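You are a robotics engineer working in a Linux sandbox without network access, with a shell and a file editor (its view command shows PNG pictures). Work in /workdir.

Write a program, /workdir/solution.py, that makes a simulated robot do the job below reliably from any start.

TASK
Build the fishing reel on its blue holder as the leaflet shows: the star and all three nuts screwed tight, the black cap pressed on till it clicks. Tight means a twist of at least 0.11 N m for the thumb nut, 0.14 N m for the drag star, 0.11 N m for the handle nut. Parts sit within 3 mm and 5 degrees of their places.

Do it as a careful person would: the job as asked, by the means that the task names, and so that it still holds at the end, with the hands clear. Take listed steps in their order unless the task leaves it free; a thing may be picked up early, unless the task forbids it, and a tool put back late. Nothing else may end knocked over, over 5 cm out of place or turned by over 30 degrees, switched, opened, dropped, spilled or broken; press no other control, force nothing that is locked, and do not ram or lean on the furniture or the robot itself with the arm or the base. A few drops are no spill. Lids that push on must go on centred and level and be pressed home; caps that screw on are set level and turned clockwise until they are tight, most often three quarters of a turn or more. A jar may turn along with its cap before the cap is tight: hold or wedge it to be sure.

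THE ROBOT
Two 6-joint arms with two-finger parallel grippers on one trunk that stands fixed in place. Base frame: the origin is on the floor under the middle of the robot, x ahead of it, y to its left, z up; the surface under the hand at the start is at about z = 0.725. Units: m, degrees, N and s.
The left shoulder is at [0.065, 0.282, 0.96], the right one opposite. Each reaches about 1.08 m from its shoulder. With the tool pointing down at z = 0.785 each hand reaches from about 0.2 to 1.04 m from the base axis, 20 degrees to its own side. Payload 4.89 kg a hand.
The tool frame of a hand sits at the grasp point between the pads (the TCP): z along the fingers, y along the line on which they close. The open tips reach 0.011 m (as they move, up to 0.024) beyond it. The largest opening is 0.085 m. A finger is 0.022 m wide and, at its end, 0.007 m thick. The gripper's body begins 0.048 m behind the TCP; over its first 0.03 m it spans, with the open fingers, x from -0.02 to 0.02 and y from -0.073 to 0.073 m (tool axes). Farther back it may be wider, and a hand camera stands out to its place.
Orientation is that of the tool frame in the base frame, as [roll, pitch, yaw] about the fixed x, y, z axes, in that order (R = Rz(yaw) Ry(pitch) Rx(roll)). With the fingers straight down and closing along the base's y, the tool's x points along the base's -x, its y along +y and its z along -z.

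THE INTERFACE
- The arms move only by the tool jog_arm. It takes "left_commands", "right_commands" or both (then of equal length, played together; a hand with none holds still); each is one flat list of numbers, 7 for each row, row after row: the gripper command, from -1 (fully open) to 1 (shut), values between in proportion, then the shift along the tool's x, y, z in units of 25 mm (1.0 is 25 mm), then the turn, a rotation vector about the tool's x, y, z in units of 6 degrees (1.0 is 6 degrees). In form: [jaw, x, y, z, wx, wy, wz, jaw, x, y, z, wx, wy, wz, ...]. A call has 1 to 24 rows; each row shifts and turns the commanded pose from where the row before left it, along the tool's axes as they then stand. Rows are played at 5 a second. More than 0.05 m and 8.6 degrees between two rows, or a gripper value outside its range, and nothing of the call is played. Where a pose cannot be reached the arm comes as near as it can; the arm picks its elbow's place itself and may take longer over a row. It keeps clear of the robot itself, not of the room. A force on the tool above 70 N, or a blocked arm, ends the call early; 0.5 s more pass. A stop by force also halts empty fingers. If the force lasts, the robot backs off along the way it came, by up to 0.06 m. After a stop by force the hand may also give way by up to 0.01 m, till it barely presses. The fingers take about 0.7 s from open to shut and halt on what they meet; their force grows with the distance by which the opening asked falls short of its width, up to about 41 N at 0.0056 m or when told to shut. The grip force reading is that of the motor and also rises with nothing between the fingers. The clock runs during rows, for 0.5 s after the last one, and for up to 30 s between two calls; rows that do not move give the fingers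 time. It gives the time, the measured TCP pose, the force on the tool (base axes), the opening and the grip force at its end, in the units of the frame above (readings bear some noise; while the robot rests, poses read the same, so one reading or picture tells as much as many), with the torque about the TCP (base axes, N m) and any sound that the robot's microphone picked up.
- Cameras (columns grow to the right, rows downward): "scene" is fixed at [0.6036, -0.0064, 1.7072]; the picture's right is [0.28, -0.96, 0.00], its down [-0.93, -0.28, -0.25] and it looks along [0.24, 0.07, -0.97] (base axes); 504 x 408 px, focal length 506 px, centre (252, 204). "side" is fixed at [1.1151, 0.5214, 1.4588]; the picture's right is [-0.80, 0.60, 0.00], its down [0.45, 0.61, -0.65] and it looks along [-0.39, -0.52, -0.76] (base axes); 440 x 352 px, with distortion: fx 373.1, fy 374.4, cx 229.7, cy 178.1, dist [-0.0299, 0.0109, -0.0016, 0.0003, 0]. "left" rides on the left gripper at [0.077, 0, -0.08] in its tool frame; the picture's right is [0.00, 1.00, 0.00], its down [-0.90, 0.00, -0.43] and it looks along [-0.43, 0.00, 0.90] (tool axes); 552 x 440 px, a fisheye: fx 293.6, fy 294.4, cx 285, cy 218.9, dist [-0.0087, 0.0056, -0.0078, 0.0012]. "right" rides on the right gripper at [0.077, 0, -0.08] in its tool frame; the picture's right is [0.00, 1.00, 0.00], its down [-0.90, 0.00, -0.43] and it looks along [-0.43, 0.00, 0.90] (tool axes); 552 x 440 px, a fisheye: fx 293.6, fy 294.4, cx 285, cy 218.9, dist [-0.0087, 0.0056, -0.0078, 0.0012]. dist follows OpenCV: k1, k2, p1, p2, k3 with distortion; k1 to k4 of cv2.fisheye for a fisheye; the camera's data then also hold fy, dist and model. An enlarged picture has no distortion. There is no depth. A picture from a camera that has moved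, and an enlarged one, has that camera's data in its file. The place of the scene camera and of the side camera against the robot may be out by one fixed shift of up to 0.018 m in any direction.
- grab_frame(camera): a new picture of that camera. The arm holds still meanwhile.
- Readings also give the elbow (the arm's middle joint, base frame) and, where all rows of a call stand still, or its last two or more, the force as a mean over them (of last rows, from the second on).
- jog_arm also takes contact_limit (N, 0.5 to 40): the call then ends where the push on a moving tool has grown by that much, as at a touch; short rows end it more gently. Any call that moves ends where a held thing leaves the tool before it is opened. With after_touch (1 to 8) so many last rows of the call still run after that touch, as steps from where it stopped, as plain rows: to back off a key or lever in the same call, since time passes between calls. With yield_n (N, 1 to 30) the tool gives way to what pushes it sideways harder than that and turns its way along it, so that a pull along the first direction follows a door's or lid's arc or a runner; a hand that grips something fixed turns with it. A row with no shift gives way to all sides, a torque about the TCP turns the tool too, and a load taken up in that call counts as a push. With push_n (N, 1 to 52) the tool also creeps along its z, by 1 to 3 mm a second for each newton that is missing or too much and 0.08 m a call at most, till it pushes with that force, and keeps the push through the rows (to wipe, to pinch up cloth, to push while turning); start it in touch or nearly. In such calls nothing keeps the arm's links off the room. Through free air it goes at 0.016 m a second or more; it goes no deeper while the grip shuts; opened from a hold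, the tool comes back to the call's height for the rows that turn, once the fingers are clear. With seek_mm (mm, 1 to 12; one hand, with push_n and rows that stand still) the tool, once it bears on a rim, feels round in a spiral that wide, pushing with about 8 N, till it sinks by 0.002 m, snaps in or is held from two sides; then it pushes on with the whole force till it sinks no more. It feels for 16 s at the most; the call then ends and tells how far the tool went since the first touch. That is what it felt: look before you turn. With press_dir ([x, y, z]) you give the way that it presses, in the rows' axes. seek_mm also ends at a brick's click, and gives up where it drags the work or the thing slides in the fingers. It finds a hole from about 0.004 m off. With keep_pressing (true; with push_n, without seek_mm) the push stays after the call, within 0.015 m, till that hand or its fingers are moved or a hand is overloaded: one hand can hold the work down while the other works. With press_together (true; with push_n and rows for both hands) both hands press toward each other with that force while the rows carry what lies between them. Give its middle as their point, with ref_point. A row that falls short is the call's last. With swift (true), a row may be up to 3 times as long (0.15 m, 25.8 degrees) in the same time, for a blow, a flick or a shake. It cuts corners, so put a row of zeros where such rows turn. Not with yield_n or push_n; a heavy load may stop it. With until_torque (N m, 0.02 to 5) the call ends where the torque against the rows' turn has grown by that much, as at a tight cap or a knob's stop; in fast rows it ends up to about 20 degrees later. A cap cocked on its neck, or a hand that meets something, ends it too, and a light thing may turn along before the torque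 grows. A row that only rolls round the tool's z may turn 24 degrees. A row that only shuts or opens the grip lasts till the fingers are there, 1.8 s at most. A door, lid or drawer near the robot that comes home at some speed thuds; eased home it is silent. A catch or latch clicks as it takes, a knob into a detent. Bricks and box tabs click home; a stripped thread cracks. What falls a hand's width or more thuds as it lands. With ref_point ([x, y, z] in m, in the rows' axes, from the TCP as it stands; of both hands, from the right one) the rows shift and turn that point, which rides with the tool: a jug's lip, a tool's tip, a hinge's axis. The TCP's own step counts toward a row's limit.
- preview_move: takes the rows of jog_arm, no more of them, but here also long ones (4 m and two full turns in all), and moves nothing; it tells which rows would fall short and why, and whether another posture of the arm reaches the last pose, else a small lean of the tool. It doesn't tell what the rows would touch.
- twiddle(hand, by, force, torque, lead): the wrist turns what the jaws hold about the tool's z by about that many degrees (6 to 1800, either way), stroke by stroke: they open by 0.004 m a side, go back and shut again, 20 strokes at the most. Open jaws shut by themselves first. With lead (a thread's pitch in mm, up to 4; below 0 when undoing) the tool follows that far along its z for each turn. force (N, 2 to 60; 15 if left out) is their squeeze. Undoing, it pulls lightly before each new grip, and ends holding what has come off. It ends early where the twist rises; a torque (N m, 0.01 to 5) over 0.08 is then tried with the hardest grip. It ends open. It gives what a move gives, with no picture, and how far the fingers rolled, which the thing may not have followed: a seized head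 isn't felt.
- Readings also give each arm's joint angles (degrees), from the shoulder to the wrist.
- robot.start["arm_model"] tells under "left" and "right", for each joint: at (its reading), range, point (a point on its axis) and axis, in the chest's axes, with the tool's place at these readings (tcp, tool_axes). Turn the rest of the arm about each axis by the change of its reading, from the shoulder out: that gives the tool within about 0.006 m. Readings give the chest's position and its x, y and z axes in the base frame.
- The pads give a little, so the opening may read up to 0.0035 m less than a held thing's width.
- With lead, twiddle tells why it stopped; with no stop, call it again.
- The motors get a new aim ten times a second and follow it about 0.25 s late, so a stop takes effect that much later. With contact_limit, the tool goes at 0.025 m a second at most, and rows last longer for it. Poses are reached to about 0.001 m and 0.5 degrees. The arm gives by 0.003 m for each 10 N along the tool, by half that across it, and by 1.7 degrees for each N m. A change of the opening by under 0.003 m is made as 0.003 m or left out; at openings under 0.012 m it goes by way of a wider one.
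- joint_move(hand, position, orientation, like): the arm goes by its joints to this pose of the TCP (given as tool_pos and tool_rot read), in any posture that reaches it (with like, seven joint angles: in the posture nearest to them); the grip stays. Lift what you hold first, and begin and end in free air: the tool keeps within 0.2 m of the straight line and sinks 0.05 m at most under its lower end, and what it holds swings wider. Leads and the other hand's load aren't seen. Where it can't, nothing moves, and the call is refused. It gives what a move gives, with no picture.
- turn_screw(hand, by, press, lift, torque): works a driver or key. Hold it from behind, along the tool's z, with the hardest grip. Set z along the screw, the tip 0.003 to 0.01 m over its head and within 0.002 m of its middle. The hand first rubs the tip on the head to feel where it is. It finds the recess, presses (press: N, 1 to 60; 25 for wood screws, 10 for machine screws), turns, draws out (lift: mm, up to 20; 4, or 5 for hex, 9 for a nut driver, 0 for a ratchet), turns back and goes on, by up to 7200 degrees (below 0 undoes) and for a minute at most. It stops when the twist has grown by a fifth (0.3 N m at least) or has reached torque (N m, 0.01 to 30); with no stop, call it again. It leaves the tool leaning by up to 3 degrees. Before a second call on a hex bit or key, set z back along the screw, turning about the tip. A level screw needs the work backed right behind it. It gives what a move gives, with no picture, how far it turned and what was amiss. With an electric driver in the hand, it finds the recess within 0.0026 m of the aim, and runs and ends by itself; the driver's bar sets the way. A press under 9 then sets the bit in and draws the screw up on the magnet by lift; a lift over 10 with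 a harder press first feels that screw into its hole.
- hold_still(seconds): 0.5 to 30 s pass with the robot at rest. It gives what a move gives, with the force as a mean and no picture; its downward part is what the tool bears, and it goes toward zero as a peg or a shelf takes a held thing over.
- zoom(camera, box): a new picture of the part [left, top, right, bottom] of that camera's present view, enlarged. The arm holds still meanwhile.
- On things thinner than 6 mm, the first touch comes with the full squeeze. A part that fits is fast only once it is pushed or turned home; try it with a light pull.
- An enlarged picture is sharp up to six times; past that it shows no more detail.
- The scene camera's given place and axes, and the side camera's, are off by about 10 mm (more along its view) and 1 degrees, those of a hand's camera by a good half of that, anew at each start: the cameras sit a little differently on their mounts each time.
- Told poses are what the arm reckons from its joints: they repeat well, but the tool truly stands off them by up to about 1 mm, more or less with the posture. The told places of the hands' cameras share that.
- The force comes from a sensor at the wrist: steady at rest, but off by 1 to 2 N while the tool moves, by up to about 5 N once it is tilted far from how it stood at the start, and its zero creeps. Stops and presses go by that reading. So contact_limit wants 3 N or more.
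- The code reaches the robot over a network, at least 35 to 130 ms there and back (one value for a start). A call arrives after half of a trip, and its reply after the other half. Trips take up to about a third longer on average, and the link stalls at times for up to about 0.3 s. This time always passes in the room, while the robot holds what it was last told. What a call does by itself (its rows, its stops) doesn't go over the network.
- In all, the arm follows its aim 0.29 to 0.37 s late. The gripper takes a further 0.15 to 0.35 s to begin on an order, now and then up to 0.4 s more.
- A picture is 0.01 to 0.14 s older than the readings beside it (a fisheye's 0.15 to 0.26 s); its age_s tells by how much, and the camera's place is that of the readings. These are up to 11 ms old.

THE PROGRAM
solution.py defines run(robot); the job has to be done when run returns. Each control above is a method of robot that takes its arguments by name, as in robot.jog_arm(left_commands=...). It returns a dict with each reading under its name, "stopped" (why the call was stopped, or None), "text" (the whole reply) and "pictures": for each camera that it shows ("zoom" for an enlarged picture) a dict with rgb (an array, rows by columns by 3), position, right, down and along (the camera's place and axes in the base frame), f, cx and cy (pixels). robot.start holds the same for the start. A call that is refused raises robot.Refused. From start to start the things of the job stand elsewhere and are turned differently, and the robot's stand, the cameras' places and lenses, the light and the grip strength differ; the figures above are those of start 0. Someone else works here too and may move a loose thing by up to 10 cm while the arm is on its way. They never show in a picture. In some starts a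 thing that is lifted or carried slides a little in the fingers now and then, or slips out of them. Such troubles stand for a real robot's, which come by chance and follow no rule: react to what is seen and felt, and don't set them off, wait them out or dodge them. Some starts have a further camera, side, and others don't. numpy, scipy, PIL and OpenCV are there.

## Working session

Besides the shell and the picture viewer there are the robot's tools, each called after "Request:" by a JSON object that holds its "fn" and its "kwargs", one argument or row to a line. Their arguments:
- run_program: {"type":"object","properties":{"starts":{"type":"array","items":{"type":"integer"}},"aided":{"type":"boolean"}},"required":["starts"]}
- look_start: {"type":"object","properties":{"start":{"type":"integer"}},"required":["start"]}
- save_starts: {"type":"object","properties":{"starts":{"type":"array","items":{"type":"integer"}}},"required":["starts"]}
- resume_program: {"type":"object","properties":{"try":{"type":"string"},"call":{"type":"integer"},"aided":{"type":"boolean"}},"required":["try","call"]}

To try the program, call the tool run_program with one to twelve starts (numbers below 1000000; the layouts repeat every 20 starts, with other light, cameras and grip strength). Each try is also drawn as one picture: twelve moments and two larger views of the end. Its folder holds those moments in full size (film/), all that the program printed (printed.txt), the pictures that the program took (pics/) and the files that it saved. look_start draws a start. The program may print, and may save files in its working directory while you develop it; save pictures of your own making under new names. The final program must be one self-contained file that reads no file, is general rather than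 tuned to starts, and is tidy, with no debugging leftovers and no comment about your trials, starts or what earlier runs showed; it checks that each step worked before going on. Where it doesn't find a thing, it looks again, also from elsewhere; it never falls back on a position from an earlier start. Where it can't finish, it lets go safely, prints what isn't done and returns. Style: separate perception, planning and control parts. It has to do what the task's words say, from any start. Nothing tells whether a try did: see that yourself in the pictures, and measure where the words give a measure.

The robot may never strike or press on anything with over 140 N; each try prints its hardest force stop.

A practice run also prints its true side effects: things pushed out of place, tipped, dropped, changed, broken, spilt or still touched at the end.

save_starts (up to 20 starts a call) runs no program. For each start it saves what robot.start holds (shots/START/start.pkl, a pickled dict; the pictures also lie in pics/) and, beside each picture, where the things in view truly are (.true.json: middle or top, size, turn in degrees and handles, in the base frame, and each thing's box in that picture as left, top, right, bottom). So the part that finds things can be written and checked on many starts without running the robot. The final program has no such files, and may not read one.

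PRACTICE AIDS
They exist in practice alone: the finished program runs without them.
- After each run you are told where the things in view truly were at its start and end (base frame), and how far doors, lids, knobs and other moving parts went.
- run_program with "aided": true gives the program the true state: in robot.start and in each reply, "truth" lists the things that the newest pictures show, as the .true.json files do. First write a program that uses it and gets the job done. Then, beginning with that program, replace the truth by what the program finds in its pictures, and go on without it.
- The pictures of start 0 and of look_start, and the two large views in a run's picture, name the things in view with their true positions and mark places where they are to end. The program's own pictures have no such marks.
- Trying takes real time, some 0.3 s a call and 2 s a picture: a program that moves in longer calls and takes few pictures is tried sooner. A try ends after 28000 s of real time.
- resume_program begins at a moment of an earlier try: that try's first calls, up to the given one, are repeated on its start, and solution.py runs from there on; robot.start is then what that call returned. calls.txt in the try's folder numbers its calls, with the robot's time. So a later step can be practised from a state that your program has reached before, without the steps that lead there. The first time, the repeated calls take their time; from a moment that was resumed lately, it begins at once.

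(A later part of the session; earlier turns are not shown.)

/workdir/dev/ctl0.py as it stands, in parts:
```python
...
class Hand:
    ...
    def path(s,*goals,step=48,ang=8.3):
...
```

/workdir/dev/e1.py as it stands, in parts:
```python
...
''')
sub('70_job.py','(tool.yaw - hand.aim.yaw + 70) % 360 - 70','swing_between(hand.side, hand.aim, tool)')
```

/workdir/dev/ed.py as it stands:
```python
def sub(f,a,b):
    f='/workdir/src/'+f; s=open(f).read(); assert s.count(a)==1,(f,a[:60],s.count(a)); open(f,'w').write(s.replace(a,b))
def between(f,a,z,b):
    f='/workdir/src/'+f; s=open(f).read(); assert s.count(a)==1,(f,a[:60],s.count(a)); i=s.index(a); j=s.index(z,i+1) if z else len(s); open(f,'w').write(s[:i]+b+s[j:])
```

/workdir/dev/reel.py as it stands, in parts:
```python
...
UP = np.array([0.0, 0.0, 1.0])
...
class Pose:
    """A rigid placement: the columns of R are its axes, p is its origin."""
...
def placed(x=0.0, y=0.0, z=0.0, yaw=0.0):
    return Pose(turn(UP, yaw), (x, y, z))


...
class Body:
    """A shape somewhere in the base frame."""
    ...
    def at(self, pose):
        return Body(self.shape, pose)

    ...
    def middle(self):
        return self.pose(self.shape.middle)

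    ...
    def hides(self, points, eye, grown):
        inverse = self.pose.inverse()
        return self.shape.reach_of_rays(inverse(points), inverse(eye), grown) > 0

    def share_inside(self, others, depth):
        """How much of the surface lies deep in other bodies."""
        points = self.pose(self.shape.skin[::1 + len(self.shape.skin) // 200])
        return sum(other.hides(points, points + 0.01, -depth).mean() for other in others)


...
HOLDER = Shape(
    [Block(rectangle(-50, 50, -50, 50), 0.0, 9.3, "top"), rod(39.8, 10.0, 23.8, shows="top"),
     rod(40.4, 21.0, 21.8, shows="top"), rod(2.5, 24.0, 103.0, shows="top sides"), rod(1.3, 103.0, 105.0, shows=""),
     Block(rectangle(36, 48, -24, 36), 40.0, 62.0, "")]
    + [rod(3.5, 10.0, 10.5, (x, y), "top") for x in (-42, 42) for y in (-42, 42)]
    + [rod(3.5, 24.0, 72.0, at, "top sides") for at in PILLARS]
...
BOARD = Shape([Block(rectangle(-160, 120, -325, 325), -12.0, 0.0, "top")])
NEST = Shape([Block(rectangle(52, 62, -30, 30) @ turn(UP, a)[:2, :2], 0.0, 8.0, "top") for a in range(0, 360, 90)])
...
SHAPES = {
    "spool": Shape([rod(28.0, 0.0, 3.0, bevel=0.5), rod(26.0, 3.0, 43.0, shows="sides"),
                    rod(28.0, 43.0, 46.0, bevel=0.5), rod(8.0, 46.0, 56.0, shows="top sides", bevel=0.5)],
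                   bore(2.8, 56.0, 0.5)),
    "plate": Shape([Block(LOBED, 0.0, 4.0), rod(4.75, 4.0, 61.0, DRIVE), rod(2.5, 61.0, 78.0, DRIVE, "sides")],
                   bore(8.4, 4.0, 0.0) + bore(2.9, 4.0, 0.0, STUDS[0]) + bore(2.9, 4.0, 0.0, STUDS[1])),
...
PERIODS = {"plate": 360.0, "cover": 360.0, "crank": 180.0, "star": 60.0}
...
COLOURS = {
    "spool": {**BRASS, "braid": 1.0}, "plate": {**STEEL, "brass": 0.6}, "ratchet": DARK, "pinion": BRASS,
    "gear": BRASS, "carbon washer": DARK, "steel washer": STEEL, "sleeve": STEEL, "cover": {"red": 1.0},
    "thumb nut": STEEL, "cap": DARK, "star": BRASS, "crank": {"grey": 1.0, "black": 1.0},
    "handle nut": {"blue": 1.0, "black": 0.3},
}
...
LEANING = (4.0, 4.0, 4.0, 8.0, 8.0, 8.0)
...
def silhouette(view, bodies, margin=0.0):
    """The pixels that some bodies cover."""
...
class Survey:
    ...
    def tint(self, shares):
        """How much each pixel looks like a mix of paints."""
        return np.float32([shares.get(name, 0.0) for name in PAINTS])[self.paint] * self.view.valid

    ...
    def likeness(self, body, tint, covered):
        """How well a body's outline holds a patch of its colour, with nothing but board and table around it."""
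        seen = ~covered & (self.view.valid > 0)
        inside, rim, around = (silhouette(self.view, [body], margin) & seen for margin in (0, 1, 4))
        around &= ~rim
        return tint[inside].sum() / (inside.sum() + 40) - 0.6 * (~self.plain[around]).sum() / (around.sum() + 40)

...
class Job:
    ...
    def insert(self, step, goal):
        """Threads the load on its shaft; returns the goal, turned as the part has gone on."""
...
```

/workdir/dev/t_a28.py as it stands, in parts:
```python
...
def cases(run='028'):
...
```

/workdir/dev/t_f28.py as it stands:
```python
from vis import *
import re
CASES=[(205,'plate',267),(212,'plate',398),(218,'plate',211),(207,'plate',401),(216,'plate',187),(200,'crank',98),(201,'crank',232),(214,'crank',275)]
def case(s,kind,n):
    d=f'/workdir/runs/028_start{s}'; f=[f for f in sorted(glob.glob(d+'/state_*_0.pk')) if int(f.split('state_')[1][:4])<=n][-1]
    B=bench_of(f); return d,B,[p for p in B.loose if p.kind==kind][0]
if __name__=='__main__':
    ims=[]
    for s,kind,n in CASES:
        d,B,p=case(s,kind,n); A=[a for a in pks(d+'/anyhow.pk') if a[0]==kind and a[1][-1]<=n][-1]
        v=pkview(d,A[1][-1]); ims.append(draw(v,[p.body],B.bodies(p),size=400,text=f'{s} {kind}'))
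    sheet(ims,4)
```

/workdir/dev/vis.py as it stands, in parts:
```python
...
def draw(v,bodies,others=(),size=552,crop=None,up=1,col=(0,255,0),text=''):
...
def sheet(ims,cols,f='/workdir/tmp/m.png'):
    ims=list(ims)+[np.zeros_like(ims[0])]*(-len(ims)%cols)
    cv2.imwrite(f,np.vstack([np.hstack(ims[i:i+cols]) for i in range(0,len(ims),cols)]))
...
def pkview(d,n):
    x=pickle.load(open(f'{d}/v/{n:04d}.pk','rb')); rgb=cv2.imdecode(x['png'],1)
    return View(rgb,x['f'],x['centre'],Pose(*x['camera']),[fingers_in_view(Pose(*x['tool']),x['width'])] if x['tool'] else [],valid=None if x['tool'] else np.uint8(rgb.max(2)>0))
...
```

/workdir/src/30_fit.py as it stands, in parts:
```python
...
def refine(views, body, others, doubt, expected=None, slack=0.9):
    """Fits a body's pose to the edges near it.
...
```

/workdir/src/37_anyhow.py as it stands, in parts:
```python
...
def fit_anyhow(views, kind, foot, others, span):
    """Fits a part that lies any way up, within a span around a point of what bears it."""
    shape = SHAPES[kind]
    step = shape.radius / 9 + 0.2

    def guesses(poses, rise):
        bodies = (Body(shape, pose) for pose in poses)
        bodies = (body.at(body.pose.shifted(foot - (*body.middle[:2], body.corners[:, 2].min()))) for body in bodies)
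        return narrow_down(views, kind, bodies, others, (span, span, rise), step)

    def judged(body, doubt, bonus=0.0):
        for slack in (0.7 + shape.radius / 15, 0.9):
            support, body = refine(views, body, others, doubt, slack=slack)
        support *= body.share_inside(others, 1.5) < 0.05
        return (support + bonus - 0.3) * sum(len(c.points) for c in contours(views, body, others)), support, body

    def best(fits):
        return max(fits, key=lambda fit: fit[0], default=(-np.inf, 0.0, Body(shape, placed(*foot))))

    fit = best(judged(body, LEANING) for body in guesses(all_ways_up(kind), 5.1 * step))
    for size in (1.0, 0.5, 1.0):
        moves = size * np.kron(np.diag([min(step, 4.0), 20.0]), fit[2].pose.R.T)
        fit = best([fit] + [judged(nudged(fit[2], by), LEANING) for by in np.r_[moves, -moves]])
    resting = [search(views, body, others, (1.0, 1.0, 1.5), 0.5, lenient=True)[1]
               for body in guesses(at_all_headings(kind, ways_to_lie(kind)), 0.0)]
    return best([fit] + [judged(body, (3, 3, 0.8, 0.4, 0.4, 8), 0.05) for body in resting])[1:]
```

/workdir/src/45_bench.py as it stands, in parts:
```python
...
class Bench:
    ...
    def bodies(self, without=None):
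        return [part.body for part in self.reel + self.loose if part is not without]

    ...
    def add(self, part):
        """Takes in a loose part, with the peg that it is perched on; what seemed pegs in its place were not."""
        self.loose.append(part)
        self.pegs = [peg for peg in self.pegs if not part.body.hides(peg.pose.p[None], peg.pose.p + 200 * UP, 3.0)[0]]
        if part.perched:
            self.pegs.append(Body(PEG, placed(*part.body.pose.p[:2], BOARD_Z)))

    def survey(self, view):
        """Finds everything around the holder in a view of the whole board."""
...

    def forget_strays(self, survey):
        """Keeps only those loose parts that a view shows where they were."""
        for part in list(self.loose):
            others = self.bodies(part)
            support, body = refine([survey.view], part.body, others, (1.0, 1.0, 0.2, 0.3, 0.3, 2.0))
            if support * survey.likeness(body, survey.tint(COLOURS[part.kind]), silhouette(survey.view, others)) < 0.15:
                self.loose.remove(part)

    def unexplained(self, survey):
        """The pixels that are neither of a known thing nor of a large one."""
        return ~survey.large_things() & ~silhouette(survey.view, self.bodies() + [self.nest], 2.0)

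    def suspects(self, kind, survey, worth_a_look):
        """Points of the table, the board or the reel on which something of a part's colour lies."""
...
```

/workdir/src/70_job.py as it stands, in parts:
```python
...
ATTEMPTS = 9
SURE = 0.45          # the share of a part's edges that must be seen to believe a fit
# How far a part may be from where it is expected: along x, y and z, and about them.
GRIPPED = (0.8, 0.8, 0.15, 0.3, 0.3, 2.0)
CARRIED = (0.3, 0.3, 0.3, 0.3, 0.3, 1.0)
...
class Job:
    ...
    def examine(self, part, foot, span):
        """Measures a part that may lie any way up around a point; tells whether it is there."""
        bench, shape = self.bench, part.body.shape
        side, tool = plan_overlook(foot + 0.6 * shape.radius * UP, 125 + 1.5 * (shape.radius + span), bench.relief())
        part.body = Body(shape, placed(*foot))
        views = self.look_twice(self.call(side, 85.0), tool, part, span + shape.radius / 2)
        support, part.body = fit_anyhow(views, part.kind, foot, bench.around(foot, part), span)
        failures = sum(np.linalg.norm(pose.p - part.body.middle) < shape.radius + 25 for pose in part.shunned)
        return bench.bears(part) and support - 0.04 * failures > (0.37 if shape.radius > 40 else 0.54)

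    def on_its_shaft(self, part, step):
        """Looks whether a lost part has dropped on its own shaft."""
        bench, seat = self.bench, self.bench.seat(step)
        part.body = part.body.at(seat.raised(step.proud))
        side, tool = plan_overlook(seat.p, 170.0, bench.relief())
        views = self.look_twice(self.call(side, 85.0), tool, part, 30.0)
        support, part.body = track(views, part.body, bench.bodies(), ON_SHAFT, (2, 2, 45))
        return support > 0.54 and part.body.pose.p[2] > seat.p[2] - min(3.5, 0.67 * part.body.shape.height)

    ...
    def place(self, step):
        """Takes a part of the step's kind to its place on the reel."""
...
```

```bash
cd /workdir; cat dev/t_a28.py; cat dev/t_f28b.py; cat dev/exp11.py
```

```text
from vis import *
import collections
def cases(run='028'):
    out=[]
    for d in sorted(glob.glob(f'/workdir/runs/{run}_start*')):
        if not os.path.exists(d+'/anyhow.pk'): continue
        for kind,ns,foot,span,s,R,p,oth in pks(d+'/anyhow.pk'):
            tr=pickle.load(open(f'{d}/v/{ns[-1]:04d}.pk','rb'))['truth']; b=Body(SHAPES[kind],Pose(R,p))
            T=[t for k,_,t in truth(tr) if k==kind]; t=min(T,key=lambda t:np.linalg.norm(np.array(t['centre'])*1e3-b.middle),default=None)
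            c=np.array(t['centre'])*1e3 if t else np.zeros(3)
            out.append(dict(d=d,kind=kind,ns=ns,foot=foot,span=span,s=s,b=b,oth=oth,c=c,t=t,err=np.linalg.norm(c-b.middle),near=np.linalg.norm((c-foot)[:2])))
    return out
if __name__=='__main__':
    C=cases(); seen=set(); G=collections.defaultdict(list)
    for c in C:
        key=(c['d'],c['kind'],tuple(np.round(c['b'].middle/6)),round(c['s']*20))
        if key in seen: continue
        seen.add(key); G[c['kind'],'true' if c['err']<3 else 'off' if c['err']<25 else 'missed' if c['near']<c['span']+15 else 'false'].append(f"{c['s']:.2f}"[1:]+f"/{c['b'].pose.tilt:.0f}")
    for k in sorted(G): print(k,' '.join(sorted(G[k])))
from t_f28 import *
import collections, multiprocessing as mp
cv2.setNumThreads(1)
def one(c):
    s,kind,n=c; d,B,p=case(*c); st=[x for x in LEAFLET if x.kind==kind][0]; here=B.relief(p); out=[f'{s} {kind} t{p.body.pose.tilt:.0f} R2 {p.body.pose.R[2]} low {p.body.corners[:,2].min():.1f} sunk {here.gap(p.body.pose(p.body.shape.skin)):.1f} fitting {bool(plan_fitting(B,p,st))} relay {bool(plan_relay(B,p,st))}']
    holds=list(grasps_all_round(p,here,SIDES)); out.append(str(collections.Counter((h.side,h.site.width,h.site.at,round(np.linalg.norm(h.lead))) for h in holds)))
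    out.append('spots '+str([np.round(q.p[:2]-B.board.pose.p[:2]).tolist() for q in islice(free_spots(p,B.board.pose,here),6)]))
    out.append(str([len(list(islice(turnovers(p,here,B.board.pose,holds,w),50))) for w in range(3)]))
    return '\n   '.join(out)
if __name__=='__main__':
    with mp.Pool(2) as P: print(*P.map(one,CASES,1),sep='\n')
    ims=[]
    for c in CASES:
        d,B,p=case(*c); h=B.relief(p).heights; i,j=np.int32(B.board.pose.p[:2]-Relief.ORIGIN); im=np.uint8(np.clip((h[i-180:i+140,j-345:j+345]-715)*6,0,255)); im=cv2.cvtColor(im,cv2.COLOR_GRAY2BGR)
        for q in islice(free_spots(p,B.board.pose,B.relief(p)),6): cv2.circle(im,(int(q.p[1]-B.board.pose.p[1]+345),int(q.p[0]-B.board.pose.p[0]+180)),42,(0,0,255),1)
        ims.append(np.ascontiguousarray(im[::-1,::-1]))
    sheet(ims,2)
from harness import *
import resource
# practice of the recoveries alone: parts are let go on their way, found, set upright, taken again and put back
ORDER=['plate','crank','cover','spool','plate','crank','star','cover','spool','plate','crank']
def ticket():
    with open('/tmp/exp9.ticket','a+') as f:
        fcntl.flock(f,fcntl.LOCK_EX); f.seek(0); n=len(f.read()); f.write('x'); return n
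class Done(Exception): pass
def main(robot):
    STATE['limit']=3600; n=ticket(); rs=np.random.RandomState(n+SEED); mode={}; gone=set()
    reel.hemmed_in=lambda *a:False
    J=Job(robot); J.prepare()
    def true(kind):
        return [(np.round(np.array(t['centre'])*1e3).tolist(),t['tilt']) for k,T,t in vis_truth(robot.grab_frame(camera='scene').get('truth')) if k==kind]
    def insert(J,step,goal):
        hand,part=J.load.hand,J.load.part
        if mode.pop('drop',0):
            J.lift(); relief,skin=J.bench.relief(part),J.load.skin(); hand.aim=hand.pose
            poses=route(hand.side,hand.aim,cleared(hand.side,goal@J.load.grasp,skin,relief,12.),skin,relief,True)
            poses=poses[:max(4,int(len(poses)*rs.uniform(0.45,0.85)))]; poses=[pulled_in(hand.side,p.raised(min(20,8*i))) for i,p in enumerate(poses)]
            hand.play(poses[:-3]); hand.asked=min(85,hand.held+10); hand.jog(poses[-3:],None); hand.aim=poses[-1]
            hand.jog([hand.aim]*2,None); hand.asked=0.0; say('DROP',part.kind,(hand.pose.p-J.bench.board.pose.p).round()); hand.play([hand.aim]*6); say('CAUGHT AGAIN')
        J.lift(); J.check_grasp(); J.set_down(J.load.origin); raise Done
    Job.insert=insert
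    _m=Bench.missing; Bench.missing=lambda B:[k for k in _m(B) if k not in gone]
    _fs=Bench.forget_strays
    def fs(B,s): _fs(B,s); say('TRUE',mode['kind'],true(mode['kind']))
    Bench.forget_strays=fs
    for kind in (ORDER[n%4:]+ORDER[:n%4]):
        if kind in gone or time.time()-T0>3000: continue
        step=[s for s in LEAFLET if s.kind==kind][0]; mode.update(drop=1,kind=kind); t=STATE['t']
        try: J.persist(0,step)
        except Done: say('RESULT ok',kind,round(STATE['t']-t))
        except Trouble as e:
            say('RESULT FAIL',kind,e,true(kind)); gone.add(kind); dump(J,f"{STATE['n']:04d}_fail"); J.free_hands()
    J.free_hands(); say('END rss',resource.getrusage(0).ru_maxrss//1024)
SEED=0; vis_truth=truth
def run(robot): guarded(main,robot)
```

```bash
cd /workdir; cp -r src src_bak_ctx13; cd dev; cat > /tmp/e13.py <<'EOF'
from ed import *
sub('45_bench.py','''        self.pegs = [peg for peg in self.pegs if not part.body.hides(peg.pose.p[None], peg.pose.p + 200 * UP, 3.0)[0]]
''','''        self.pegs = [peg for peg in self.pegs if not part.body.hides(peg.middle[None], peg.middle - UP, 2.0)[0]]
''')
sub('45_bench.py','''        """Keeps only those loose parts that a view shows where they were."""
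        for part in list(self.loose):
            others = self.bodies(part)
            support, body = refine([survey.view], part.body, others, (1.0, 1.0, 0.2, 0.3, 0.3, 2.0))
            if support * survey.likeness(body, survey.tint(COLOURS[part.kind]), silhouette(survey.view, others)) < 0.15:
                self.loose.remove(part)
''','''        """Forgets those loose parts in whose place a view shows bare board or table."""
        view = survey.view
        for part in list(self.loose):
            others = self.bodies(part)
            support, body = refine([view], part.body, others, (1.0, 1.0, 0.2, 0.3, 0.3, 2.0))
            covered = silhouette(view, others)
            bare = survey.plain[silhouette(view, [part.body]) & ~covered]
            if support * survey.likeness(body, survey.tint(COLOURS[part.kind]), covered) < 0.15 < bare.sum() / (bare.size + 1) - 0.25:
                self.loose.remove(part)
''')
EOF
sed -n 1,60p vis.py; sed -n 1,40p t_f28.py; cat ../src/30_fit.py | sed -n 1,178p
```

```text
import sys,pickle,glob,os,time; sys.path.insert(0,'/workdir/dev')
from reel import *
np.set_printoptions(suppress=True,precision=2,linewidth=200)
NAME={'braid spool':'spool','drive plate':'plate','pinion':'pinion','ratchet wheel':'ratchet','main gear':'gear','carbon washer':'carbon washer','steel washer':'steel washer','spacer sleeve':'sleeve','side cover':'cover','crank handle':'crank','thumb nut':'thumb nut','spool cap':'cap','drag star':'star'}
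def load(f):
    d=pickle.load(open(f if f.endswith('.pkl') else f+'.pkl','rb')); p=d['pic']
    C=np.array([p['right'],p['down'],p['along']]).T; u,_,vt=np.linalg.svd(C); d['tool']=Pose(u@vt@CAMERA_MOUNT.R.T,d['p']); d['name']=f; return d
def view(d,M=CAMERA_MOUNT):
    p=d['pic']; return View(p['rgb'],p['f'],(p['cx'],p['cy']),d['tool']@M,[fingers_in_view(d['tool'],d['width'])])
def truth(tr):
    tr=tr['things'] if isinstance(tr,dict) else tr or []; out=[]
    for t in tr:
        k=NAME[t['name']]; T=placed(t['centre'][0]*1e3,t['centre'][1]*1e3,t['foot_top_z'][0]*1e3,t['yaw']+90)
        if k in('plate','cover'): T=T@placed(0,3.5,0)
        out.append((k,T,t))
    return out
def draw(v,bodies,others=(),size=552,crop=None,up=1,col=(0,255,0),text=''):
    im=np.ascontiguousarray(v.rgb[...,::-1]); o=np.zeros(2)
    if crop is not None:
        c=v.project(crop[0]); h=crop[1]*v.scale(crop[0])/2; s=size/(2*h); o=c-h
    else: s=size/max(im.shape[:2])
    im=cv2.warpAffine(im,np.array([[s,0,-o[0]*s],[0,s,-o[1]*s]]),(size,size),flags=cv2.INTER_CUBIC)
    for b in bodies:
        c=Contour(v,b,[x for x in list(others)+list(bodies) if x is not b])
        for u in (c.pixels-o)*s: cv2.circle(im,(int(u[0]*16),int(u[1]*16)),14,col,-1,cv2.LINE_AA,4)
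    im=np.ascontiguousarray(im[::-1,::-1]); cv2.putText(im,text,(3,14),0,0.5,(0,255,255),1); return im
def sheet(ims,cols,f='/workdir/tmp/m.png'):
    ims=list(ims)+[np.zeros_like(ims[0])]*(-len(ims)%cols)
    cv2.imwrite(f,np.vstack([np.hstack(ims[i:i+cols]) for i in range(0,len(ims),cols)]))
def delta(q): return CAMERA_MOUNT@Pose(Rotation.from_rotvec(q[3:6]/1e3).as_matrix(),q[:3])
def washer_mount(run,side,verbose=False):
    f=f'{run}/mount_{side}.pk'
    if os.path.exists(f) and not verbose: return delta(pickle.load(open(f,'rb')))
    ds=[load(f'{run}/c_{side}_{i}') for i in range(5)]
    W=min((T for k,T,_ in truth(ds[0]['truth']) if k=='carbon washer'),key=lambda T:T.p[1]).p; W=np.array([*np.round(W[:2]/2)*2,745.0])
    q=np.zeros(6)
    for it in range(2):
        obs=[]
        for d in ds:
            v=view(d,delta(q)); b=Body(SHAPES['carbon washer'],placed(*W))
            if it==0: s,b=search([v],b,[],np.c_[grid(14,14,step=0.5),np.zeros(57*57)]); s,b=refine([v],b,[],[5,5,5,.01,.01,.01],slack=1.5)
            s,b=refine([v],b,[],[5,5,5,.01,.01,.01]); obs.append((d,v.camera.inverse()(b.pose.p),s))
        def res(x):
            r=[x[:3]/8,x[3:6]/15,(x[6:]-W)/[2,2,0.5]]
            for d,c,s in obs:
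                e=(d['tool']@delta(x)).inverse()(x[6:])-c; n=unit(c); r+=[(e-n*(e@n))/0.2,[e@n/0.8]]
            return np.concatenate(r)
        o=least_squares(res,np.r_[q,W]); q=o.x[:6]
    if verbose: print(run[-8:],side,q,'W',o.x[6:]-W,'rms',np.sqrt(np.mean(o.fun[9:]**2)).round(2),np.array([s for _,_,s in obs]))
    pickle.dump(q,open(f,'wb')); return delta(q)
def loadv(f):
    d=pickle.load(open(f,'rb')); rgb=cv2.imdecode(d['png'],1); cam=Pose(*d['camera'])
    hand=[fingers_in_view(Pose(*d['tool']),d['width'])] if d['tool'] is not None else []
    v=View(rgb,d['f'],d['centre'],cam,hand,valid=np.uint8(rgb.any(2)) if d['side']=='scene' else None); v.n=int(os.path.basename(f)[:4]); v.side=d['side']
    if hand: v.tool=Pose(*d['tool'])
    return v
def scan016(s):
    run=f'/workdir/runs/016_start{s}'; v=loadv(sorted(glob.glob(run+'/v/*.pk'))[0]); tr=[(k,Pose(R,p),t) for k,R,p,t in pickle.load(open(run+'/truth.pk','rb'))]
    H=pickle.load(open(run+'/mount_left.pk','rb'))[3]; return v,tr,placed(*(np.round((H[:2]-(790,0))/50)*50+(790,0)),737)
S016=(20,21,23,25,27,28,31,34,36,126)
from vis import *
import re
CASES=[(205,'plate',267),(212,'plate',398),(218,'plate',211),(207,'plate',401),(216,'plate',187),(200,'crank',98),(201,'crank',232),(214,'crank',275)]
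def case(s,kind,n):
    d=f'/workdir/runs/028_start{s}'; f=[f for f in sorted(glob.glob(d+'/state_*_0.pk')) if int(f.split('state_')[1][:4])<=n][-1]
    B=bench_of(f); return d,B,[p for p in B.loose if p.kind==kind][0]
if __name__=='__main__':
    ims=[]
    for s,kind,n in CASES:
        d,B,p=case(s,kind,n); A=[a for a in pks(d+'/anyhow.pk') if a[0]==kind and a[1][-1]<=n][-1]
        v=pkview(d,A[1][-1]); ims.append(draw(v,[p.body],B.bodies(p),size=400,text=f'{s} {kind}'))
    sheet(ims,4)


# ----------------------------------------------------------------------------
# Perception
# ----------------------------------------------------------------------------

FAINT_EDGE = 3.0     # grey levels per pixel at which an edge counts half


def sample(image, points):
    points = np.asarray(points, np.float32)
    flat = points.reshape(len(points), -1, 2)
    values = cv2.remap(image, flat[..., 0], flat[..., 1], cv2.INTER_LINEAR)
    return values.reshape(points.shape[:-1] + image.shape[2:])


class View:
    """A picture without distortion, the camera that took it, and what of the hand is in the way."""

    def __init__(self, rgb, f, centre, camera, hand=(), valid=None):
        self.rgb, self.f, self.centre, self.camera, self.hand = rgb, f, np.array(centre, float), camera, list(hand)
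        self.valid = np.ones(rgb.shape[:2], np.uint8) if valid is None else valid
        self.valid = cv2.erode(self.valid, np.ones((7, 7)), borderValue=0)
        self.grains = {}

    @cached_property
    def gradients(self):
        smooth = cv2.GaussianBlur(self.rgb.astype(np.float32), (0, 0), 0.8)
        return [cv2.Sobel(smooth, -1, dx, 1 - dx, scale=1 / 8) * self.valid[..., None] for dx in (1, 0)]

    def grain(self, blur):
        """The direction of the edge near each pixel as a vector of twice its angle, 1 long if it is clear."""
        blur = round(blur)
        if blur not in self.grains:
            gx, gy = self.gradients
            xx, yy, xy = (gx * gx).mean(2), (gy * gy).mean(2), (gx * gy).mean(2)
            grain = np.dstack([xx - yy, 2 * xy]) / (xx + yy + (1.5 * FAINT_EDGE) ** 2)[..., None]
            self.grains[blur] = cv2.GaussianBlur(grain, (0, 0), blur) * np.hypot(1, blur / 2) if blur else grain
        return self.grains[blur]

    def project(self, points):
        local = self.camera.inverse()(points)
        return self.centre + self.f * local[..., :2] / np.maximum(local[..., 2:], 1.0)

    def scale(self, point):
        """Pixels per millimetre at a point."""
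        return self.f / max((point - self.camera.p) @ self.camera.R[:, 2], 1.0)

    def on_level(self, pixels, z):
        """Where the rays through pixels meet a level plane."""
        rays = at_height((np.atleast_2d(pixels) - self.centre) / self.f, 1.0) @ self.camera.R.T
        return self.camera.p + rays * ((z - self.camera.p[2]) / rays[:, 2:])

    def laid_on(self, other):
        """This picture as another camera in the same place has it, and the pixels that it fills there."""
        mine, theirs = (np.array([(v.f, 0, v.centre[0]), (0, v.f, v.centre[1]), (0, 0, 1)]) @ v.camera.R.T
                        for v in (self, other))
        rgb, valid = (cv2.warpPerspective(image, theirs @ np.linalg.inv(mine), other.valid.shape[::-1])
                      for image in (self.rgb, self.valid * 255))
        return rgb, valid == 255

    def shows(self, points, others=()):
        """Which points are in the picture and not hidden."""
        seen = sample(self.valid, self.project(points)) > 0
        for bodies, grown in ((others, -0.3), (self.hand, 0.6)):
            for body in bodies:
                if seen.any():
                    seen[seen] = ~body.hides(points[seen], self.camera.p, grown)
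        return seen


class Contour:
    """The edges of a body that one view should show."""

    def __init__(self, view, body, others):
        points, directions = body.shape.edges(body.pose.inverse()(view.camera.p))
        seen = view.shows(body.pose(points), [body, *others])
        self.view, self.points = view, points[seen]
        self.share = seen.mean()
        self.scale = view.scale(body.middle)
        world = body.pose(self.points)
        self.pixels = view.project(world)
        tangents = unit(view.project(world + 0.1 * directions[seen] @ body.pose.R.T) - self.pixels)
        self.normals = np.c_[-tangents[:, 1], tangents[:, 0]]

    def find_edges(self, reach):
        """Offsets (mm) and strengths of the picture's edges on a line across each point."""
        steps = np.arange(-reach * self.scale - 1, reach * self.scale + 1, 0.5)
        n = self.normals[:, None]
        lines = self.pixels[:, None] + steps[:, None] * n
        gx, gy = (sum(sample(g, lines + k * n[..., ::-1] * (1, -1)) for k in (-1.5, 0, 1.5)) / 3
                  for g in self.view.gradients)
        across, lengthwise = gx * n[..., :1] + gy * n[..., 1:], gx * n[..., 1:] - gy * n[..., :1]
        g = np.sqrt(np.maximum((across ** 2 - lengthwise ** 2).mean(2), 0))
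        before, here, after = g[:, :-2], g[:, 1:-1], g[:, 2:]
        peak = (here > before) & (here >= after)
        fraction = np.where(peak, (after - before) / np.maximum(2 * (2 * here - before - after), 1e-6), 0)
        offsets = (steps[1:-1] + 0.5 * fraction) / self.scale
        return offsets, peak * here ** 2 / (here ** 2 + FAINT_EDGE ** 2)

    def slopes(self, body):
        """How each point moves across its edge (mm) as the body shifts (mm) and turns about its middle (degrees)."""
        world = body.pose(self.points)
        moved = [self.view.project(world + 0.1 * axis) - self.pixels for axis in np.eye(3)]
        shift = np.stack([np.sum(m * self.normals, 1) for m in moved], 1) / (0.1 * self.scale)
        return np.c_[shift, np.radians(np.cross(world - body.middle, shift))]


def contours(views, body, others):
    found = [Contour(view, body, others) for view in views]
    return [c for c in found if len(c.points) >= 12]


def nudged(body, by):
    """The body shifted by by[:3] and turned by the rotation vector by[3:] about its middle."""
    R = Rotation.from_rotvec(by[3:], degrees=True).as_matrix()
    return body.at(Pose(R @ body.pose.R, R @ (body.pose.p - body.middle) + body.middle + by[:3]))


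def grid(*spans, step=1.0):
    axes = [np.arange(-(s // step), s // step + 1) * step for s in spans]
    return np.stack(np.meshgrid(*axes, indexing="ij"), -1).reshape(-1, len(spans))


def search(views, body, others, spans, step=1.0, lenient=False):
    """Shifts a body by up to `spans` along x, y and z, to where its edges lie best on those of the pictures.

    A lenient search holds nothing against an edge that the picture's edges cross.
    """
    shifts = grid(*spans, step=step)
    total, weight = np.zeros(len(shifts)), 1e-9
    for c in contours(views, body, others):
        view, pick = c.view, slice(None, None, 1 + len(c.points) // 110)
        local = np.float32(view.camera.inverse()(body.pose(c.points[pick])))
        nx, ny = np.float32(c.normals[pick].T)
        grain = view.grain(0.35 * step * c.scale)
        for first in range(0, len(shifts), 8000):
            moved = local + np.float32(shifts[first:first + 8000] @ view.camera.R)[:, None]
            found = sample(grain, view.centre + view.f * moved[..., :2] / moved[..., 2:])
            agreement = found[..., 0] * (nx * nx - ny * ny) + found[..., 1] * (2 * nx * ny)
            if lenient:
                agreement = np.sqrt(np.clip(agreement, 0, 1))
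            total[first:first + 8000] += c.share * agreement.mean(1)
        weight += c.share
    best = np.argmax(total)
    return total[best] / weight, body.at(body.pose.shifted(shifts[best]))


def refine(views, body, others, doubt, expected=None, slack=0.9):
    """Fits a body's pose to the edges near it.

    `doubt` holds how far each of the six freedoms may be from `expected`.  Returns the
    share of the body's edges that the pictures confirm, and the fitted body.
    """
    expected, stiffness = expected or body, 1 / np.square(doubt)
    support = 0.0
    for blur in (slack, slack / 2, 0.22):
        found = contours(views, body, others)
        if not found:
            return 0.0, body
        terms = [(c, c.slopes(body), *c.find_edges(3 * blur + 0.3)) for c in found]
        astray = np.r_[body.middle - expected.middle,
                       Rotation.from_matrix(body.pose.R @ expected.pose.R.T).as_rotvec(degrees=True)]
        by = np.zeros(6)
        for _ in range(6):
            normal, pull, matches = np.diag(stiffness), -stiffness * astray, []
            for c, slopes, offsets, strengths in terms:
                misses = offsets - (slopes @ by)[:, None]
                weights = strengths * np.exp(-0.5 * misses ** 2 / (blur ** 2 + (0.5 / c.scale) ** 2))
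                matches.append(np.max(strengths * np.exp(-0.5 * misses ** 2 / (0.3 ** 2 + (0.7 / c.scale) ** 2)), 1))
                weights *= strengths ** 4
                weights *= 40 * min(c.scale, 5) / np.sqrt(60 * len(slopes)) / (weights.sum(1, keepdims=True) + 0.1)
                normal += slopes.T @ (slopes * weights.sum(1)[:, None])
                pull += slopes.T @ (weights * offsets).sum(1)
            by = np.linalg.solve(normal, pull)
            support = np.concatenate(matches).mean()
        body = nudged(body, by)
    return support, body
```

```bash
cd /workdir/dev; cat > /tmp/e13.py <<'EOF'
from ed import *
sub('45_bench.py','''        self.pegs = [peg for peg in self.pegs if not part.body.hides(peg.pose.p[None], peg.pose.p + 200 * UP, 3.0)[0]]
''','''        self.pegs = [peg for peg in self.pegs if not part.body.hides(peg.middle[None], peg.middle - UP, 2.0)[0]]
''')
between('45_bench.py','    def forget_strays','    def unexplained','''    def forget_strays(self, survey):
        """Forgets the loose parts that a view no longer shows, unless something has come to lie over their place."""
        view = survey.view
        for part in list(self.loose):
            others = self.bodies(part)
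            covered = silhouette(view, others)
            bare = survey.plain[silhouette(view, [part.body]) & ~covered]
            support, body = refine([view], part.body, others, (1.0, 1.0, 0.2, 0.3, 0.3, 2.0))
            seen = support * survey.likeness(body, survey.tint(COLOURS[part.kind]), covered)
            if seen < 0.15 and bare.sum() > 0.4 * bare.size:
                self.loose.remove(part)

''')
sub('37_anyhow.py','''    for size in (1.0, 0.5, 1.0):
''','''    rolled = [fit[2].at(fit[2].pose @ placed(yaw=roll)) for roll in np.arange(30, PERIODS.get(kind, 0), 30)]
    fit = best([fit] + [judged(body, LEANING) for body in rolled])
    for size in (1.0, 0.5, 1.0):
''')
sub('70_job.py','''> (0.37 if shape.radius > 40 else 0.54)''','''> (0.38 if part.kind == "crank" else FOUND)''')
sub('70_job.py','''        return support > 0.54 and''','''        return support > FOUND and''')
sub('70_job.py','''SURE = 0.45          # the share of a part's edges that must be seen to believe a fit
''','''SURE = 0.45          # the share of a part's edges that must be seen to believe a fit
FOUND = 0.54         # the same for a part that is searched for
''')
EOF
cp /tmp/e13.py ./e13.py; python3 e13.py; rm e13.py; sh build.sh; grep -n "pkview\|def pks\|def bench_of" -A6 vis.py | tail -40; cat > t_a28b.py <<'EOF'
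from t_a28 import *
import multiprocessing as mp
cv2.setNumThreads(1)
C=[c for c in cases() if c['kind'] in sys.argv[1].split(',') and c['near']<c['span']+15]
seen=set(); D=[]
for c in C:
    key=(c['d'],c['kind'],tuple(np.round(c['c']/6)),round(c['s']*10))
    if key not in seen and (c['s']<0.64 or c['err']>3): seen.add(key); D.append(c)
def one(i):
    c=D[i]; views=[pkview(c['d'],n) for n in c['ns']]; t=time.time()
    oth=[Body({**SHAPES,'holder':HOLDER,'nest':NEST,'board':BOARD}[k],Pose(R,p)) for k,R,p in c['oth']]
    s,b=fit_anyhow(views,c['kind'],c['foot'],oth,c['span'])
    return f"{c['d'][-3:]} {c['kind']} n{c['ns'][-1]} near {c['near']:.0f}/{c['span']:.0f} old {c['s']:.2f} err {c['err']:.1f} t{c['b'].pose.tilt:.0f} | new {s:.2f} err {np.linalg.norm(b.middle-c['c']):.1f} t{b.pose.tilt:.0f} true t{c['t']['tilt']:.0f} {time.time()-t:.0f}s"
if __name__=='__main__':
    print(len(D), D[0]['oth'][0][0] if D else '')
    with mp.Pool(2) as P:
        for l in P.imap(one,range(len(D))): print(l,flush=True)
EOF
grep -n "anyhow" -B2 -A4 harness.py
```

```text
61:def pkview(d,n):
62-    x=pickle.load(open(f'{d}/v/{n:04d}.pk','rb')); rgb=cv2.imdecode(x['png'],1)
63-    return View(rgb,x['f'],x['centre'],Pose(*x['camera']),[fingers_in_view(Pose(*x['tool']),x['width'])] if x['tool'] else [],valid=None if x['tool'] else np.uint8(rgb.max(2)>0))
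64:def pks(f):
65-    f=open(f,'rb'); out=[]
66-    while True:
67-        try: out.append(pickle.load(f))
68-        except EOFError: return out
69:def bench_of(f):
70-    d=pickle.load(open(f,'rb')); B=Bench(Pose(*d['board'])); mk=lambda k,R,p:Part(k,Body(SHAPES.get(k,HOLDER),Pose(R,p)))
71-    B.holder=mk(*d['holder']); B.loose=[mk(*a) for a in d['loose']]; B.fitted=[mk(*a) for a in d['fitted']]; B.pegs=[Body(PEG,placed(*p)) for p in d['pegs']]; B.ground=Relief(np.float32(cv2.imdecode(d['ground'],-1))/10)
72-    b=pickle.load(open(sorted(glob.glob(os.path.dirname(f)+'/state_*_0.pk'))[0],'rb')).get('backdrop')
73-    if b: B.backdrop=View(cv2.imdecode(b['png'],1),b['f'],b['centre'],Pose(*b['camera']),valid=cv2.imdecode(b['valid'],-1))
74-    return B
96-Job.check_grasp=cg
97-
98:_fa=reel.fit_anyhow
99-def fa(views,kind,foot,others,span):
100-    t=time.process_time(); s,b=_fa(views,kind,foot,others,span)
101:    say(f'anyhow {kind} views{[v.n for v in views]} s={s:.2f} foot {foot.round()} at {b.middle.round()} tilt {b.pose.tilt:.0f} cpu {time.process_time()-t:.0f}')
102-    os.makedirs('o',exist_ok=True)
103-    for v in views[-2:]: cv2.imwrite(f'o/{v.n:04d}_any_{kind.replace(" ","_")}.jpg',vis.draw(v,[b],others,text=''))
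104:    with open('anyhow.pk','ab') as f: pickle.dump((kind,[v.n for v in views],foot,span,s,b.pose.R,b.pose.p,[(KIND.get(id(o.shape)),o.pose.R,o.pose.p) for o in others]),f)
105-    return s,b
106:reel.fit_anyhow=fa
107-KIND[id(NEST)]='nest'; KIND[id(BOARD)]='board'
108-_sd=Job.set_down
109-def sd(J,goal):
110-    L=J.load; say(f'set_down {L.part.kind} {L.hand.side} lean {180-(L.origin@L.grasp).tilt:.0f}>{180-(goal@L.grasp).tilt:.0f} tilt {L.origin.tilt:.0f}>{goal.tilt:.0f} at {goal.p.round()}'); return _sd(J,goal)
```

```bash
cd /workdir/dev; time timeout 550 python3 t_a28b.py plate,cover,star
```

```text
6 holder
205 plate n260 near 40/33 old 0.45 err 5.6 t104 | new 0.45 err 5.6 t104 true t103 28s
205 plate n292 near 40/33 old 0.44 err 5.7 t104 | new 0.44 err 5.7 t104 true t103 28s
205 plate n396 near 18/33 old 0.35 err 8.6 t104 | new 0.35 err 8.6 t104 true t103 28s
211 plate n204 near 20/33 old 0.63 err 0.8 t97 | new 0.63 err 0.8 t97 true t97 26s
218 plate n161 near 48/33 old 0.40 err 8.3 t101 | new 0.38 err 15.1 t103 true t92 27s
218 plate n211 near 24/33 old 0.46 err 5.2 t92 | new 0.77 err 2.3 t92 true t92 27s
real	1m23.159s
user	2m43.199s
sys	0m0.376s
```

```bash
cd /workdir/dev; cat > /tmp/v205.py <<'EOF'
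import sys; sys.path.insert(0,'/workdir/dev')
from t_a28 import *
C=[c for c in cases() if c['d'].endswith('205') and c['ns'][-1] in (260,396)]
ims=[]
for c in C:
    oth=[Body({**SHAPES,'holder':HOLDER,'nest':NEST,'board':BOARD}[k],Pose(R,p)) for k,R,p in c['oth']]
    views=[pkview(c['d'],n) for n in c['ns']]
    for v in views: ims.append(draw(v,[c['b']],oth,size=450,text=f"{c['ns']}"))
    print(c['t'], c['b'].middle, c['b'].pose.R[:,2])
    for roll in range(0,360,30):
        b=c['b'].at(c['b'].pose@placed(yaw=roll))
        for slack in (4.5,0.9): s,b=refine(views,b,oth,LEANING,slack=slack)
        print(roll,round(s,2),(b.middle-c['c']).round(1),round(b.pose.tilt),round(b.share_inside(oth,1.5),2),end=' | ')
    print()
sheet(ims,2)
EOF
python3 /tmp/v205.py; grep -n "LEANING\|RESTING" ../src/35_track.py
```

```text
{'name': 'drive plate', 'centre': [0.754, 0.055, 0.767], 'size': [0.087, 0.08, 0.079], 'yaw': -36.0, 'tilt': 103, 'foot_top_z': [0.704, 0.829]} [750.75  58.08 763.58] [-0.66 -0.72 -0.24]
0 0.51 [-3.4  2.7 -2.7] 103 0.0 | 30 0.59 [-1.4  1.3 -3.5] 103 0.07 | 60 0.66 [ 0.  -0.6 -1.8] 103 0.01 | 90 0.79 [ 0.2 -0.9 -1.4] 103 0.0 | 120 0.79 [ 0.2 -0.9 -1.4] 103 0.0 | 150 0.63 [ 0.3 -1.2 -1. ] 103 0.0 | 180 0.48 [-1.  -1.   2.5] 103 0.0 | 210 0.47 [-1.5 -0.6  3.2] 103 0.0 | 240 0.46 [-2.  0.  4.] 102 0.0 | 270 0.44 [-4.1  1.8  3.1] 103 0.0 | 300 0.45 [-4.8  2.9  0.6] 103 0.0 | 330 0.48 [-4.3  3.2 -1.5] 103 0.0 | 
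{'name': 'drive plate', 'centre': [0.754, 0.055, 0.767], 'size': [0.087, 0.08, 0.079], 'yaw': -36.0, 'tilt': 103, 'foot_top_z': [0.704, 0.829]} [756.5   52.49 774.79] [-0.64 -0.73 -0.25]
0 0.78 [ 0.4 -0.9 -1.6] 103 0.0 | 30 0.78 [ 0.4 -0.9 -1.6] 103 0.0 | 60 0.38 [-4.2 -2.6  2.3] 99 0.0 | 90 0.56 [-0.8 -0.9  2.8] 103 0.0 | 120 0.56 [-0.8 -0.9  2.8] 103 0.0 | 150 0.55 [-1.1 -0.6  3.1] 103 0.0 | 180 0.36 [-5.4  0.1  2.9] 99 0.0 | 210 0.34 [ 1.9 -3.6  3.8] 103 0.0 | 240 0.32 [ 2.  -3.4  2.8] 103 0.0 | 270 0.29 [ 4.3 -3.2  3.2] 102 0.0 | 300 0.62 [-1.3  1.4 -3.5] 103 0.07 | 330 0.78 [ 0.4 -0.9 -1.6] 103 0.0 | 
3:RESTING = (2.0, 2.0, 0.8, 0.25, 0.25, 3.0)     # doubts about a part that stands where it is expected
4:LEANING = (4.0, 4.0, 4.0, 8.0, 8.0, 8.0)
```

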